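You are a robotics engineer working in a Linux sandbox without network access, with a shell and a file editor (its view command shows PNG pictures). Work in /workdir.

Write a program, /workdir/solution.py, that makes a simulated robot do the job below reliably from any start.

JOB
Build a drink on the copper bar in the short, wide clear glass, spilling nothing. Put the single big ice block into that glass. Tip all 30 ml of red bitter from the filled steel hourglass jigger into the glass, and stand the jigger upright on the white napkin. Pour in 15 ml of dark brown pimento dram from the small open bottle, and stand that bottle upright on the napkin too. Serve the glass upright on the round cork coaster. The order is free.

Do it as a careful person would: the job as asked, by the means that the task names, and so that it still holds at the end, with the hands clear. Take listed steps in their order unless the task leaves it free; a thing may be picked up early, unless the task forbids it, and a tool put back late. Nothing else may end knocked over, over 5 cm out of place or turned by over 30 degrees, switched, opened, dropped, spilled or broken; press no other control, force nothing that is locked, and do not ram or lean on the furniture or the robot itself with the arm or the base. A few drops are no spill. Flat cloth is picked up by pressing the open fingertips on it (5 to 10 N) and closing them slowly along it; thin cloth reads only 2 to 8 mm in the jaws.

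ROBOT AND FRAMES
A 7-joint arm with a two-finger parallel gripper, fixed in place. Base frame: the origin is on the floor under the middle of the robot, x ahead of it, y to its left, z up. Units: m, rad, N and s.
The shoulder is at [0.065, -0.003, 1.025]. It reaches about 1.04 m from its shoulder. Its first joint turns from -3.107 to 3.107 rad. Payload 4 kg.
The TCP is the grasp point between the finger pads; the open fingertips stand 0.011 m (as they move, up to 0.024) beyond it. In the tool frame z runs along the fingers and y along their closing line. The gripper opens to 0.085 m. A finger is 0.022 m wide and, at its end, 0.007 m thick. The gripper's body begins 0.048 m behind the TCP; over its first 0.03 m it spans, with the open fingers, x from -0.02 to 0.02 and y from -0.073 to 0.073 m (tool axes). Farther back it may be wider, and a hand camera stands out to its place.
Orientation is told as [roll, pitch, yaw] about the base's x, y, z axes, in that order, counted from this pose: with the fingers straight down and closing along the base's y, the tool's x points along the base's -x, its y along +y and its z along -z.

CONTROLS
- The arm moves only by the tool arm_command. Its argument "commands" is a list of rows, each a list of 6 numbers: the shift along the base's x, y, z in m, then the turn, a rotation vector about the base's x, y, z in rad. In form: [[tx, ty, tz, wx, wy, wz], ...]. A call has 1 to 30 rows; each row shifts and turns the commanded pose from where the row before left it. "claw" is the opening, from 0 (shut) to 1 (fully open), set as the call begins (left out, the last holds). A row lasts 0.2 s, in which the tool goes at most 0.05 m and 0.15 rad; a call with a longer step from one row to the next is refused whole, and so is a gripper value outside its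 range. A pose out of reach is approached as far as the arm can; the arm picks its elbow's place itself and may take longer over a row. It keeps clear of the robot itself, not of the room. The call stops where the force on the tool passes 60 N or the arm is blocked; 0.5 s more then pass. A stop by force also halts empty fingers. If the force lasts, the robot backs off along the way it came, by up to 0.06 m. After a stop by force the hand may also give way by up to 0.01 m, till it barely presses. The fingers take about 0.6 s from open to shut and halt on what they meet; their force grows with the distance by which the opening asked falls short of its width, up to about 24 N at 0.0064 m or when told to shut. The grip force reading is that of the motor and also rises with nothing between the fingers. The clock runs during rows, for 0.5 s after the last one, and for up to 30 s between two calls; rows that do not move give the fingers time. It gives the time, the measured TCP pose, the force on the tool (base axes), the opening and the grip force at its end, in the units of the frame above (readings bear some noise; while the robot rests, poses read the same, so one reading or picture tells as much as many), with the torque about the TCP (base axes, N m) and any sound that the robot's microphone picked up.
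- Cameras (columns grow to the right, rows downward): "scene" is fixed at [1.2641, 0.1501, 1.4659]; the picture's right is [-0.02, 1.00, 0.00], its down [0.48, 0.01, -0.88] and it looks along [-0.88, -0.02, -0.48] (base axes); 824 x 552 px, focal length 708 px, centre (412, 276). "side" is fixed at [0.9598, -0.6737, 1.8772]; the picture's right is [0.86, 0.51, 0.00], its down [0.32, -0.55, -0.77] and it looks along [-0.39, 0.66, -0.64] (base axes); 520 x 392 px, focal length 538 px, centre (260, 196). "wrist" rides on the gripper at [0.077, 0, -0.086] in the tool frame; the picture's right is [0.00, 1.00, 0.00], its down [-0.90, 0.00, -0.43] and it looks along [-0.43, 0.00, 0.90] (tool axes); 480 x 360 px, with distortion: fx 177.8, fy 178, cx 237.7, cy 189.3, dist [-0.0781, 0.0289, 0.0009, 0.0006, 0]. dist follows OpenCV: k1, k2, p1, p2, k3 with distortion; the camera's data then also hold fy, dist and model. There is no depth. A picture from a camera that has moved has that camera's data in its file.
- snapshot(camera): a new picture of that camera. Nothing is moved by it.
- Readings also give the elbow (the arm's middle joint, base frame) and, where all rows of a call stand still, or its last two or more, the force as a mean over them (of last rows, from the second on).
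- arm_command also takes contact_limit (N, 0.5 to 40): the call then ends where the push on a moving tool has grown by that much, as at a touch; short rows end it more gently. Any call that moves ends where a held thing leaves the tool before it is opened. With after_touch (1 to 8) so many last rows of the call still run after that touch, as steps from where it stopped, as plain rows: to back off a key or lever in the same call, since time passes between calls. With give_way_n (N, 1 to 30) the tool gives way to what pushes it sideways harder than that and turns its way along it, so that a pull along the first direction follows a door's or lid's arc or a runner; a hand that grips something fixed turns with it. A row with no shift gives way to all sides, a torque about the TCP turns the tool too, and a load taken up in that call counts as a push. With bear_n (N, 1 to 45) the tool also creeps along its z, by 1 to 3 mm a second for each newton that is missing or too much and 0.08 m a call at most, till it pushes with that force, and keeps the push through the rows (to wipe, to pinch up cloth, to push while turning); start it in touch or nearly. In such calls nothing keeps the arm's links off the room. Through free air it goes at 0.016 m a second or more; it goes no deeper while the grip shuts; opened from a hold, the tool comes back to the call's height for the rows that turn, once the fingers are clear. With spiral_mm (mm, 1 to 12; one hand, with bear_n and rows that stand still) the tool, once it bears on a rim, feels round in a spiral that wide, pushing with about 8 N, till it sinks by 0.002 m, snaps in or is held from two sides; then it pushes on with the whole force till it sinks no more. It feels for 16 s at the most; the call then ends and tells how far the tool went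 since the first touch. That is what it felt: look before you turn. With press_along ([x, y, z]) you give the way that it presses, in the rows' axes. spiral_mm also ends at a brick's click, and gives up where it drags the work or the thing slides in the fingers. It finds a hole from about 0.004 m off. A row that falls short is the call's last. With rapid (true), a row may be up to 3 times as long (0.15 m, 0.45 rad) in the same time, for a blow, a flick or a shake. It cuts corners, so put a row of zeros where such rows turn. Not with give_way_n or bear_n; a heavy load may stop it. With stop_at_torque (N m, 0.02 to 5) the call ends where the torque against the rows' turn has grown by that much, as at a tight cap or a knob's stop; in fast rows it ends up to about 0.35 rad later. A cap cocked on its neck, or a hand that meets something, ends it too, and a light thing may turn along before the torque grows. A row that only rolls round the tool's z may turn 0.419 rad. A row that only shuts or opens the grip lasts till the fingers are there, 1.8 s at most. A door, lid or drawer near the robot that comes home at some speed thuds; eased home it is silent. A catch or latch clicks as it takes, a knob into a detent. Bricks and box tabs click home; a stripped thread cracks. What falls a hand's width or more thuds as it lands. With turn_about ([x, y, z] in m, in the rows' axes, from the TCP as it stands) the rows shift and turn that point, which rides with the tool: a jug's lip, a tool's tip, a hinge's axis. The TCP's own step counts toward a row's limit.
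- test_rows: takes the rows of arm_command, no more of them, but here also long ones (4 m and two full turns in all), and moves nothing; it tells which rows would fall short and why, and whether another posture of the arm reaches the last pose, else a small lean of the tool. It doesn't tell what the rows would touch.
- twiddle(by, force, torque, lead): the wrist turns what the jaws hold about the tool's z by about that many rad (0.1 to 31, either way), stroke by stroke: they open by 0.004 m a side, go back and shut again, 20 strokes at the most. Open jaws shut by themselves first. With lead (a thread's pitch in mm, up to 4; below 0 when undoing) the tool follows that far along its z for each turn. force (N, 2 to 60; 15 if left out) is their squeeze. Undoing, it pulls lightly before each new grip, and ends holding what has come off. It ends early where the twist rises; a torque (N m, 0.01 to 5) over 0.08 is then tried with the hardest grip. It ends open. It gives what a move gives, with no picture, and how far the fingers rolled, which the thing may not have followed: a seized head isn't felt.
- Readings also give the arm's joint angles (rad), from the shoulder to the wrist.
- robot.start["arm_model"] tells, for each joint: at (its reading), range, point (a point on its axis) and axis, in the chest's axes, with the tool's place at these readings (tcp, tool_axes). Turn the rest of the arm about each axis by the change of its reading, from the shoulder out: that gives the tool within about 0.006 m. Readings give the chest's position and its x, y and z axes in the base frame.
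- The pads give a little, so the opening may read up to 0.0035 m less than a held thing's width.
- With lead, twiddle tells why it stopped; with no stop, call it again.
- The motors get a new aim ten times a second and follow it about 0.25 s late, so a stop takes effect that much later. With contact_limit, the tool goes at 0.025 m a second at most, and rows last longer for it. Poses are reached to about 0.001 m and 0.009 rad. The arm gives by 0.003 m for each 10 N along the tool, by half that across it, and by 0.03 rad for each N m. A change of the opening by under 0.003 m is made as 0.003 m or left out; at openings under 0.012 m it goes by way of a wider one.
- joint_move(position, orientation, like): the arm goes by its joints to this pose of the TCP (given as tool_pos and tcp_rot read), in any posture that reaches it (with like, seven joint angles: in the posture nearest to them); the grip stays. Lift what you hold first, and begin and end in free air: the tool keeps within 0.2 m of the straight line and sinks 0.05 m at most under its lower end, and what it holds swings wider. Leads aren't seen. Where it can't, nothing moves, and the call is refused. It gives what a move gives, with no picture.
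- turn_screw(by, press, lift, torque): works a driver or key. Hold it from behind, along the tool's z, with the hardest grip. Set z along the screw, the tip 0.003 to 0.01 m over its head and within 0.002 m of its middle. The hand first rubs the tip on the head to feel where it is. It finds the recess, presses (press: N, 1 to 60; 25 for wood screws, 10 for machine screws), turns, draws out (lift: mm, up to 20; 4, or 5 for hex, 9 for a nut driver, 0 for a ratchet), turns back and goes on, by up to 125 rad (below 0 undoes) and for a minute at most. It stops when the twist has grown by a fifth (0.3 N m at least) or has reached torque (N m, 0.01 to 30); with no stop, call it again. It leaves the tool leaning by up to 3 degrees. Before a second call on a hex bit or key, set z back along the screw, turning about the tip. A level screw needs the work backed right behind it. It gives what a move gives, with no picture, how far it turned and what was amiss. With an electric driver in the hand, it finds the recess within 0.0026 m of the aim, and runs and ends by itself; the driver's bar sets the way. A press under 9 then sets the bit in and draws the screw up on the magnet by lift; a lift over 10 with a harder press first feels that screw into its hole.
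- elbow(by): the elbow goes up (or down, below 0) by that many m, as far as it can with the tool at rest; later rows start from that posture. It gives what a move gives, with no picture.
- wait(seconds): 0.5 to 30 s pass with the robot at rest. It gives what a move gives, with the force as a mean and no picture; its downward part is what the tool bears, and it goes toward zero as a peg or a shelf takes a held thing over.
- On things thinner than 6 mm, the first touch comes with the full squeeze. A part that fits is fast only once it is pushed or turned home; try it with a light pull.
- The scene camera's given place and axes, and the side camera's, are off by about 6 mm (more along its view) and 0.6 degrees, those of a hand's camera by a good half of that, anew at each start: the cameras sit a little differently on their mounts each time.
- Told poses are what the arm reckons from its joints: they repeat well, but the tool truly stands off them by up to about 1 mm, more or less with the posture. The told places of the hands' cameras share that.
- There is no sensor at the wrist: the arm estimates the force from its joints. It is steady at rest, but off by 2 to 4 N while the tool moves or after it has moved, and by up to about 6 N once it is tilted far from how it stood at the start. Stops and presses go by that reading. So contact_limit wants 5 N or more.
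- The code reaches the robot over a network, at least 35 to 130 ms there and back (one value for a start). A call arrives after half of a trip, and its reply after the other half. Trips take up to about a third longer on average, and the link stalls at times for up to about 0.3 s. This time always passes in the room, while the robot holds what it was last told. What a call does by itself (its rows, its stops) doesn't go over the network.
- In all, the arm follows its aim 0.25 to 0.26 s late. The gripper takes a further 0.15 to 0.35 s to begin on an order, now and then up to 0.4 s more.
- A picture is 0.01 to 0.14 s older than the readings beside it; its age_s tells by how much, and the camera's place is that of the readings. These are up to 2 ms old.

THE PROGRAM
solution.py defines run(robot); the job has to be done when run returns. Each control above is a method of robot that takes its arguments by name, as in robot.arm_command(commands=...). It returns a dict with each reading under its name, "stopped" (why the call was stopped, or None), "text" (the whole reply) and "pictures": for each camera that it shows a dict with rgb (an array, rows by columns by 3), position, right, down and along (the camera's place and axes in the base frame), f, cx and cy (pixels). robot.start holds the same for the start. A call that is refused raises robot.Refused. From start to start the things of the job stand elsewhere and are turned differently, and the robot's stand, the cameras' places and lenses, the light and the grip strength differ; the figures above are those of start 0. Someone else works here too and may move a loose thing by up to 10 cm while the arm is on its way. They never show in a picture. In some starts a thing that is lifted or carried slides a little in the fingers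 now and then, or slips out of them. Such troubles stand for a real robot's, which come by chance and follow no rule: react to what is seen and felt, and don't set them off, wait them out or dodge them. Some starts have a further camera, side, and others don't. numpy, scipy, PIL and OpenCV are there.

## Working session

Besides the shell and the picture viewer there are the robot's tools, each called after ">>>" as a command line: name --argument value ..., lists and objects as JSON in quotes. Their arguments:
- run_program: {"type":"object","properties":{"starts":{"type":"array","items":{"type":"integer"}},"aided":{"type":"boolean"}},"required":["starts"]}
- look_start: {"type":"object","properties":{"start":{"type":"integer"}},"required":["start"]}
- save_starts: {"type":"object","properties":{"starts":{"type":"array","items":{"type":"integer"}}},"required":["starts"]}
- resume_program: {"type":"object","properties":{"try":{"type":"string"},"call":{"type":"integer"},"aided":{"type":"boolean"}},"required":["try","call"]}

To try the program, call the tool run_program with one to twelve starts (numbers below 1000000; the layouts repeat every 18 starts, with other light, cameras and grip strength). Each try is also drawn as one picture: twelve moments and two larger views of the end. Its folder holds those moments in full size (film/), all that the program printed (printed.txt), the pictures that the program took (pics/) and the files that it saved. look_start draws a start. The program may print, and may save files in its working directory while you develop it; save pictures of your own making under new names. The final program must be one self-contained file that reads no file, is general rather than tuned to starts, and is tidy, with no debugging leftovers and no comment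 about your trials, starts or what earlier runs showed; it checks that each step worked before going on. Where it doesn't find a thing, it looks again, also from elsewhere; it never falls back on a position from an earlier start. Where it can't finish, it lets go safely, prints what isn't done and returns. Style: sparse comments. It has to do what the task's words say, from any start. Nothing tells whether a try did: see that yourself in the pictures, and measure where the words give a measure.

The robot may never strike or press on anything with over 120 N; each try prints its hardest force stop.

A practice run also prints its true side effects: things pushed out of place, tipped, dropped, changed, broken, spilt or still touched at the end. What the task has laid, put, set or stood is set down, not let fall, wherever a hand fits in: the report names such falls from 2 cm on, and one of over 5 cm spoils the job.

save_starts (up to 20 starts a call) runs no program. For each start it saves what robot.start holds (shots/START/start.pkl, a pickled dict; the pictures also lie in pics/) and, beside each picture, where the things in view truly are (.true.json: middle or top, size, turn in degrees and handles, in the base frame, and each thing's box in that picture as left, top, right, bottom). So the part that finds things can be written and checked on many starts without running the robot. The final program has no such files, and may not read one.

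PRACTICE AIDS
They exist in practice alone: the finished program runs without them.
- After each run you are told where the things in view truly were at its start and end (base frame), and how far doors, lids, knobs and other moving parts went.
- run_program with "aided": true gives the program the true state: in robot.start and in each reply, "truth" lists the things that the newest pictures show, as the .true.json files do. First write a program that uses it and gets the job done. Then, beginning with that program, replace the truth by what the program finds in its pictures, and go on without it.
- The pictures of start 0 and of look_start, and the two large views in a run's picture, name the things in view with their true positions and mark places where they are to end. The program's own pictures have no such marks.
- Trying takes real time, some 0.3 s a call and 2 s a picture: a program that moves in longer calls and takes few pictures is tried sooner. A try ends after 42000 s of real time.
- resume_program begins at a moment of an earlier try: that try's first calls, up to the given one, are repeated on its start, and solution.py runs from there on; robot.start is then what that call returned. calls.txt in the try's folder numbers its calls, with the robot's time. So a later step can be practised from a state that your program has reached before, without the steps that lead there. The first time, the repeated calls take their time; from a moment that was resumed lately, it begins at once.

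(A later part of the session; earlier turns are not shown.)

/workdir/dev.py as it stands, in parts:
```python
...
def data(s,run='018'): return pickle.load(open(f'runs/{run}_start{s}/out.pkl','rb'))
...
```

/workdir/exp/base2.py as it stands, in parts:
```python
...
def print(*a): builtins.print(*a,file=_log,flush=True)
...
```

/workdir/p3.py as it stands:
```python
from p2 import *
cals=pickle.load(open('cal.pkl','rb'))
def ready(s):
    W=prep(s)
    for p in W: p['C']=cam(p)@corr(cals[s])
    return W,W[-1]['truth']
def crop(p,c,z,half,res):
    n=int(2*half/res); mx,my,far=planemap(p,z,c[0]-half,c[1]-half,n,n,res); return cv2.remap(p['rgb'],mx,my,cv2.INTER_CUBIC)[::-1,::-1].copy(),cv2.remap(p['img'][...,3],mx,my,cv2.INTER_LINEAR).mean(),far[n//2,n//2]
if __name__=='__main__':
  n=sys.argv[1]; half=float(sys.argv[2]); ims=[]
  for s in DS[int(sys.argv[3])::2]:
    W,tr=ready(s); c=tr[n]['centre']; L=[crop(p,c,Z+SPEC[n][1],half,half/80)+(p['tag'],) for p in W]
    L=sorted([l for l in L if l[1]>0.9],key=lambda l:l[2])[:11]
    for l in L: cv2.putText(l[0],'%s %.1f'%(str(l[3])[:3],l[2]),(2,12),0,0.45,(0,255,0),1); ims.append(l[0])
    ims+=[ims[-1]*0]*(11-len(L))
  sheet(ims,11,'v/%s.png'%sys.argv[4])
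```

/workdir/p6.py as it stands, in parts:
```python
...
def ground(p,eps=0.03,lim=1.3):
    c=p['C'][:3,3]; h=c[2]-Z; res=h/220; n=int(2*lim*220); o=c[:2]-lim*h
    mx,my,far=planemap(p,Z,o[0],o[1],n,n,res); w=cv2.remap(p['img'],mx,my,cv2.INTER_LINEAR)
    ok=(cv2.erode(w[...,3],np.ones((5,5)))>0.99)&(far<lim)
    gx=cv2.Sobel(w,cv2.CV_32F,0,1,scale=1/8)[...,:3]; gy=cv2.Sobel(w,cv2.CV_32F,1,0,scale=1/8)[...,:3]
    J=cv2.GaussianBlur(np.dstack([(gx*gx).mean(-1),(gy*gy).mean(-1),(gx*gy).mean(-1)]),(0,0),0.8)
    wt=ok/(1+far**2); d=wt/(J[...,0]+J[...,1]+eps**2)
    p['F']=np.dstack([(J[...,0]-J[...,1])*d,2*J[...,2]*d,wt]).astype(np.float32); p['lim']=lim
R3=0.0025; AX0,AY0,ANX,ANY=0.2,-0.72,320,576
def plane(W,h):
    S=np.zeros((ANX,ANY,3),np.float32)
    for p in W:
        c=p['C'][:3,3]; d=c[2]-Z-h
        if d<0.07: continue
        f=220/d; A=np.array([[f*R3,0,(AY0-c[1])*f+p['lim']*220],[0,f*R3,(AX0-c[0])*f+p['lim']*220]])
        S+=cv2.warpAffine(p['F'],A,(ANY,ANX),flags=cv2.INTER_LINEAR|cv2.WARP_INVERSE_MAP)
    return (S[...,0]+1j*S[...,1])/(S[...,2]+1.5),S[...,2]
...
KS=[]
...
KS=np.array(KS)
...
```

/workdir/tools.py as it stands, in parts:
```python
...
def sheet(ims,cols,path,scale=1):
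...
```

View /workdir/v/a.png

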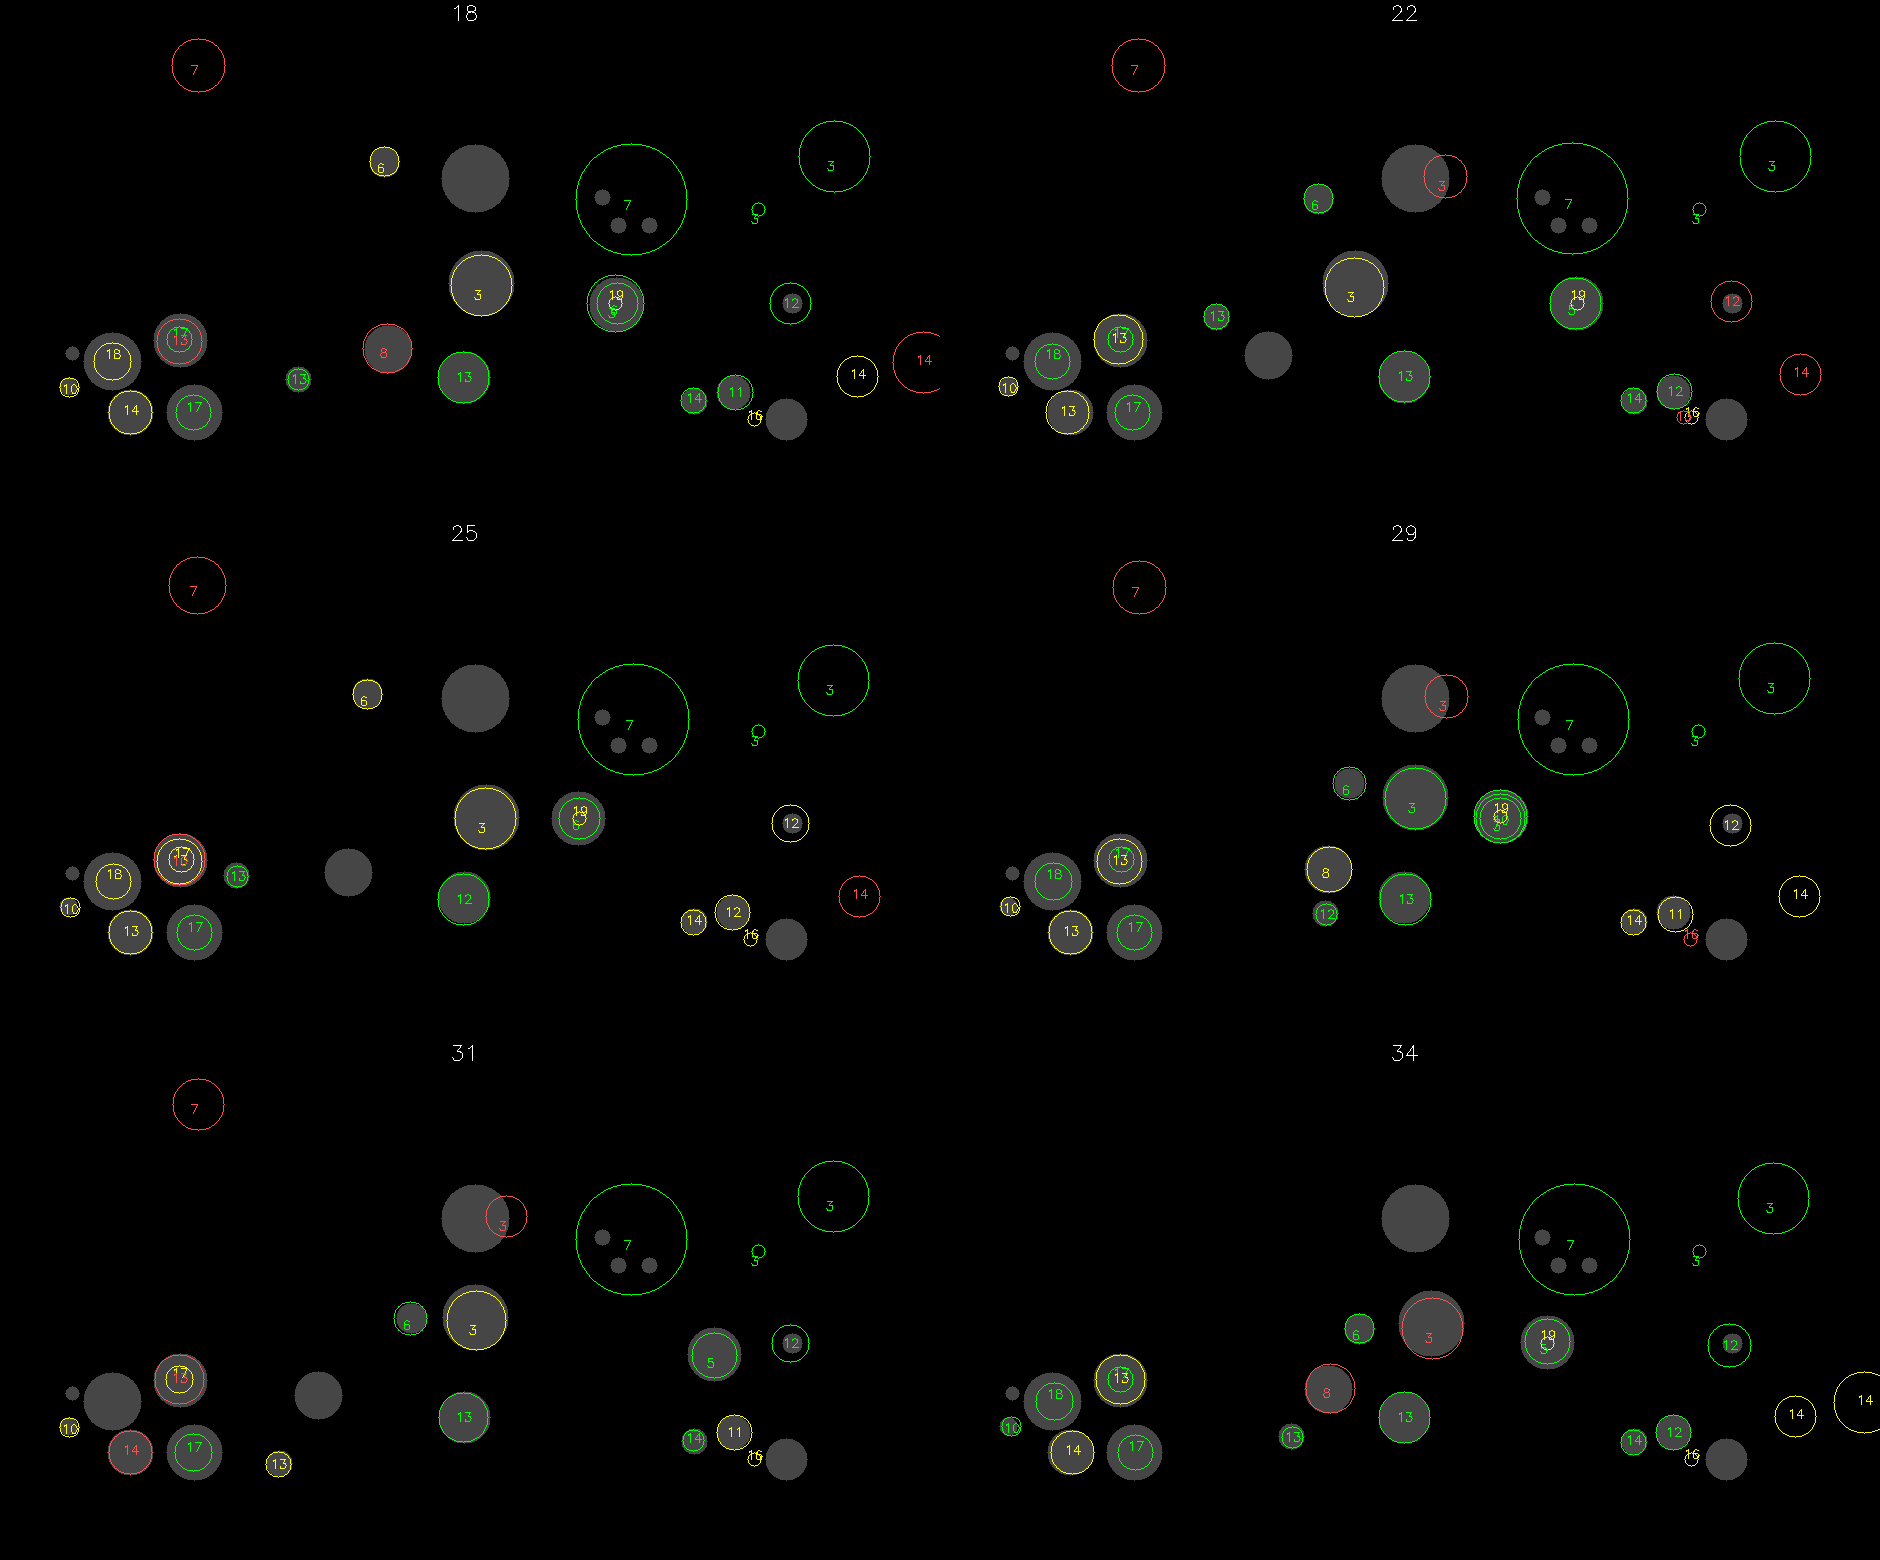

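```bash
cd /workdir && python - <<'E'
from p6 import *
ims=[]
for s in DS[:4]:
    W,tr=ready(s); V=W[:23]; off=np.array(tr['mixing tin']['centre'])-[.378,.046,1.009]
    for p in V: ground(p,lim=2.0)
    best=[]
    for h in np.arange(0.22,0.36,0.006):
        F,N=plane(V,h); S=fft.ifft2(KS[:6]*fft.fft2(F)).real; best.append(S.max(0))
    B=np.array(best); m=(B==ndimage.maximum_filter(B,(9,15,15)))&(B>0.1)
    L=sorted([(B[k,i,j],AX0+i*R3-off[0],AY0+j*R3-off[1],0.22+k*0.006) for k,i,j in np.argwhere(m)],reverse=True)[:8]
    print(s,' '.join(str(np.round(l,2)) for l in L))
W,tr=ready(18)
sheet([W[k]['rgb'] for k in (0,11,12,20,15,16)],3,'v/a.png',1.3)
E
```

```text
18 [ 0.36  0.6  -0.55  0.26] [ 0.33  0.49 -0.45  0.3 ] [0.29 0.85 0.6  0.25] [ 0.27  0.67 -0.4   0.36] [0.25 0.4  0.03 0.28] [0.23 0.85 0.45 0.27] [0.23 0.39 0.03 0.25] [ 0.22  0.57 -0.37  0.35]
20 [0.34 0.85 0.6  0.25] [ 0.25  0.49 -0.45  0.3 ] [ 0.24  0.53 -0.24  0.32] [ 0.23  0.61 -0.34  0.34] [0.2  0.85 0.45 0.27] [ 0.2   0.44 -0.22  0.36] [0.2  0.43 0.57 0.32] [ 0.2   0.53 -0.1   0.36]
22 [0.34 0.85 0.6  0.25] [ 0.28  0.49 -0.45  0.3 ] [ 0.25  0.64 -0.38  0.33] [ 0.23  0.6  -0.55  0.26] [ 0.22  0.47 -0.24  0.32] [ 0.22  0.63 -0.31  0.36] [0.22 0.85 0.45 0.27] [ 0.21  0.56 -0.14  0.35]
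23 [0.36 0.85 0.6  0.25] [ 0.28  0.49 -0.45  0.3 ] [ 0.23  0.64 -0.35  0.33] [0.22 0.85 0.45 0.27] [ 0.2   0.52 -0.07  0.36] [0.2  0.25 0.19 0.29] [ 0.2   0.62 -0.23  0.36] [0.19 0.24 0.01 0.29]
```

View /workdir/v/a.png

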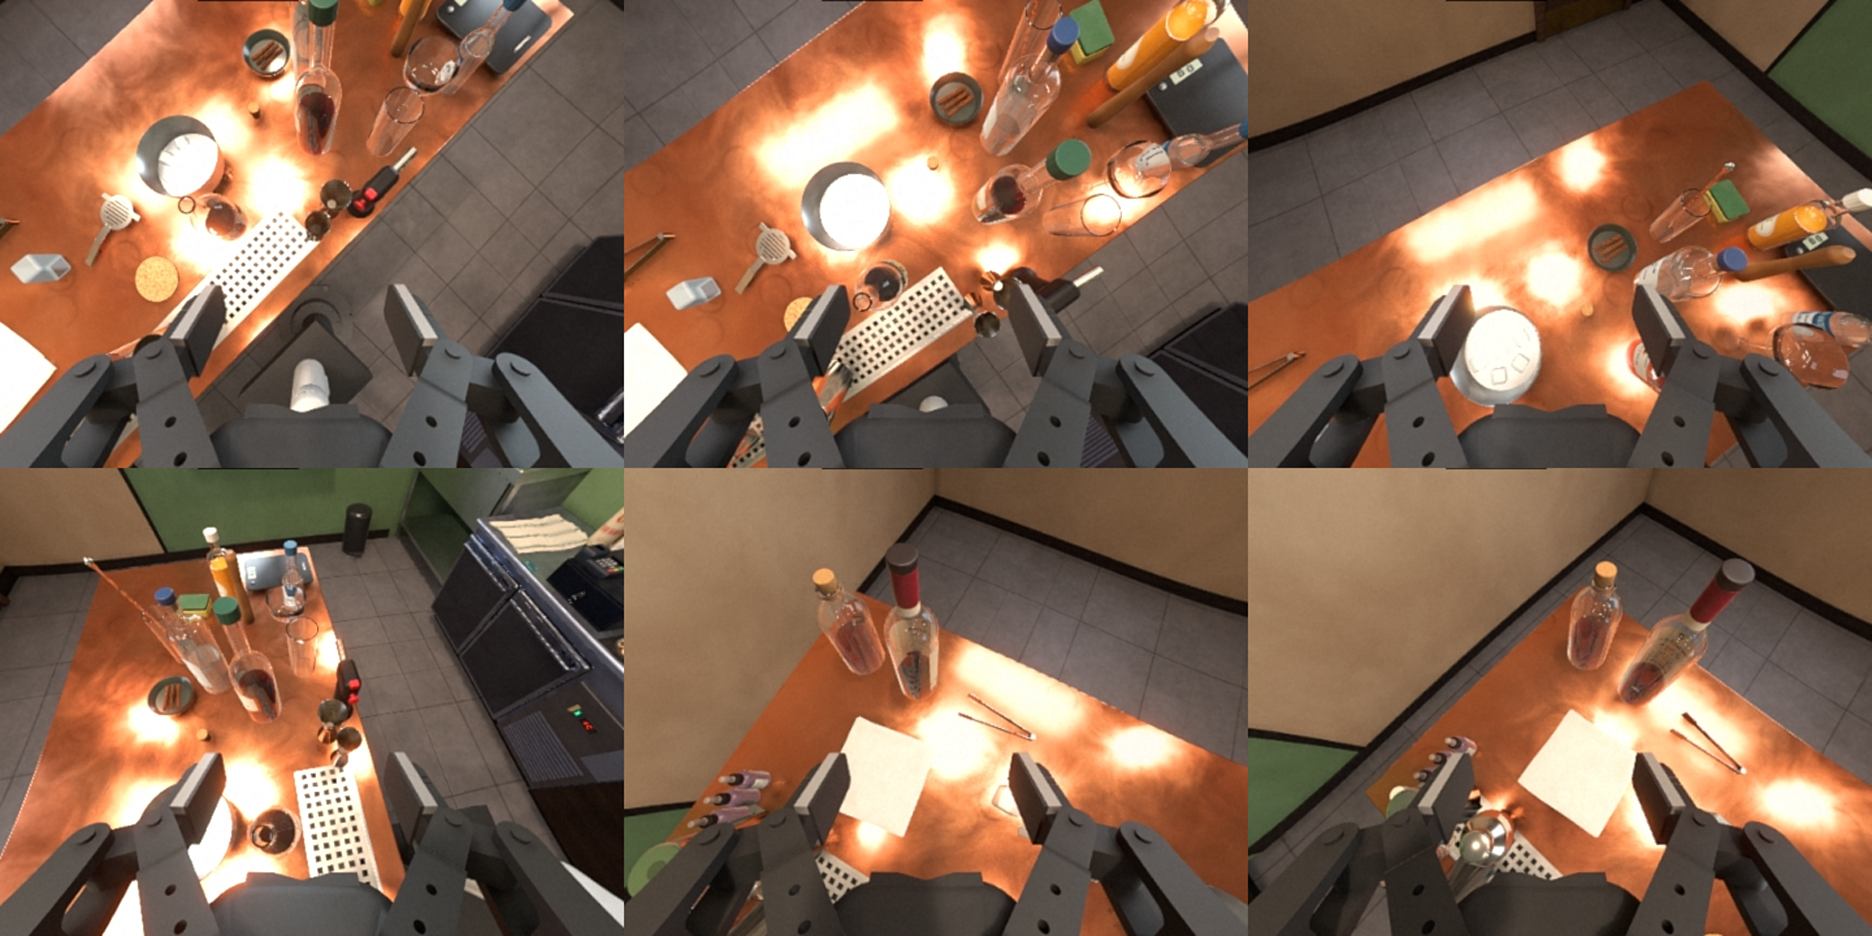

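```bash
cd /workdir && grep -l "moved" runs/017*/log.txt; grep -H -E "^(grip|30|64) " runs/017*/log.txt | cut -c10-110; python - <<'E'
from dev import *
ims=[]
for s in (72,90,126,162):
    try: D=data(s,'017')
    except Exception: continue
    for t in ('pre','grip',30,64):
        for p in D:
            if p['cam']=='wrist' and p['tag']==t: ims.append(p['rgb'])
sheet(ims,4,'v/a.png',1)
E
```

```text
start108/log.txt:grip 0.0752 28.9
start108/log.txt:grip 46.3 74 [26.9  0.1 -2.1] 0 0.0792 [-0.98 -1.6  -2.36] 1.0 None
start108/log.txt:30 49.5 85 [26.7 -0.6 -2. ] 30 0.0792 [-0.96 -1.58 -2.33] 1.0 None
start108/log.txt:64 52.3 96 [26.2  0.  -1.8] 64 0.0792 [-1.22 -1.78 -2.45] 1.0 None
start126/log.txt:grip 0.0752 44.3
start126/log.txt:grip 37.0 76 [26.3 -0.1 -2.6] 0 0.0792 [-0.89 -1.56 -2.37] 1.0 None
start126/log.txt:30 40.2 86 [ 0.2 -0.3  3.9] 29 0.0775 [-0.87 -1.51 -2.3 ] 1.0 None
start126/log.txt:64 43.2 99 [0.1 0.2 3.5] 62 0.0775 [-0.98 -1.56 -2.29] 1.0 None
start144/log.txt:grip 0.0753 28.5
start144/log.txt:grip 35.4 74 [26.9 -1.  -1.7] 0 0.0792 [-0.41 -0.98 -1.72] 1.0 None
start144/log.txt:30 38.4 84 [26.4 -0.6 -1.6] 30 0.0792 [-0.5  -1.08 -1.81] 1.0 None
start144/log.txt:64 41.1 96 [28.1 -0.2 -1.3] 64 0.0792 [-0.74 -1.27 -1.93] 1.0 None
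start162/log.txt:grip 0.0751 22.4
start162/log.txt:grip 45.2 87 [26.6  0.  -1.8] 0 0.0792 [-0.8  -1.58 -2.55] 1.0 None
start162/log.txt:30 48.3 95 [25.2 -0.2 -0.4] 30 0.0785 [-0.97 -1.74 -2.74] 1.0 None
start162/log.txt:64 51.2 105 [25.4 -0.4 -0.9] 64 0.0785 [-0.85 -1.54 -2.41] 1.0 None
start180/log.txt:grip 0.0752 36.4
start180/log.txt:grip 32.7 61 [26.5 -0.5 -2.2] 0 0.0792 [-0.82 -1.53 -2.45] 1.0 None
start180/log.txt:30 35.8 69 [26.4 -0.7 -2.1] 30 0.0792 [-0.95 -1.67 -2.58] 1.0 None
start180/log.txt:64 38.4 81 [26.9 -0.6 -2.1] 64 0.0792 [-1.03 -1.7  -2.55] 1.0 None
start198/log.txt:grip 0.0752 26.6
start198/log.txt:grip 32.6 70 [27.   0.3 -2.5] 0 0.0792 [-0.72 -1.46 -2.36] 1.0 None
start198/log.txt:30 35.6 77 [27.6 -0.  -2.2] 30 0.0792 [-0.81 -1.56 -2.45] 1.0 None
start198/log.txt:64 38.2 88 [27.8 -0.1 -2.1] 64 0.0792 [-1.02 -1.71 -2.59] 1.0 None
start216/log.txt:grip 0.0753 34.5
start216/log.txt:grip 37.0 68 [26.3 -0.2 -4.9] 0 0.0792 [-0.77 -1.37 -2.19] 1.0 None
start216/log.txt:30 40.0 76 [26.7  0.  -4.8] 30 0.0792 [-0.78 -1.37 -2.18] 1.0 None
start216/log.txt:64 42.9 91 [27.9 -0.1 -5.1] 64 0.0792 [-1.03 -1.55 -2.27] 0.99 None
start234/log.txt:grip 0.0752 22.6
start234/log.txt:grip 33.8 69 [26.7  0.1 -5.3] 0 0.0792 [-0.97 -1.62 -2.51] 1.0 None
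start234/log.txt:30 36.8 78 [27.   0.5 -5.4] 30 0.0792 [-0.91 -1.56 -2.42] 1.0 None
start234/log.txt:64 39.6 88 [27.3  0.7 -5.3] 64 0.0792 [-1.   -1.58 -2.35] 0.99 None
start252/log.txt:grip 0.0752 22.6
start252/log.txt:grip 37.2 80 [27.   0.2 -5.4] 0 0.0792 [-1.03 -1.63 -2.33] 1.0 None
start252/log.txt:30 40.3 89 [27.6 -0.  -5.5] 30 0.0792 [-1.2  -1.78 -2.48] 1.0 None
start252/log.txt:64 43.1 99 [27.2 -0.3 -4.5] 64 0.0792 [-1.52 -2.04 -2.69] 1.0 None
start270/log.txt:grip 0.0752 24.4
start270/log.txt:grip 34.7 74 [27.1  1.5 -4.5] 0 0.0788 [-1.63 -2.81 -3.5 ] 1.0 None
start270/log.txt:30 37.8 85 [26.9  0.6 -5.2] 30 0.0788 [-1.54 -2.74 -3.5 ] 1.0 None
start270/log.txt:64 40.7 98 [25.8  0.8 -4.8] 64 0.0788 [-0.14 -0.57 -1.  ] 1.0 None
start72/log.txt:grip 0.0752 43.7
start72/log.txt:grip 33.9 72 [26.5  0.6 -5.4] 0 0.0787 [-0.8  -1.55 -2.48] 1.0 None
start72/log.txt:30 37.0 83 [26.4  0.7 -5.5] 30 0.0787 [-0.7  -1.45 -2.36] 1.0 None
start72/log.txt:64 39.8 91 [26.5  0.4 -5.5] 64 0.0787 [-0.99 -1.66 -2.49] 0.98 None
start90/log.txt:grip 0.0751 35.5
start90/log.txt:grip 33.4 67 [26.2  0.3 -5.5] 0 0.0792 [-0.89 -1.55 -2.44] 1.0 None
start90/log.txt:30 36.5 75 [26.5  0.7 -6. ] 30 0.0792 [-1.06 -1.7  -2.59] 1.0 None
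start90/log.txt:64 39.1 86 [26.6  0.9 -5.9] 64 0.0792 [-1.16 -1.71 -2.5 ] 0.99 None
```

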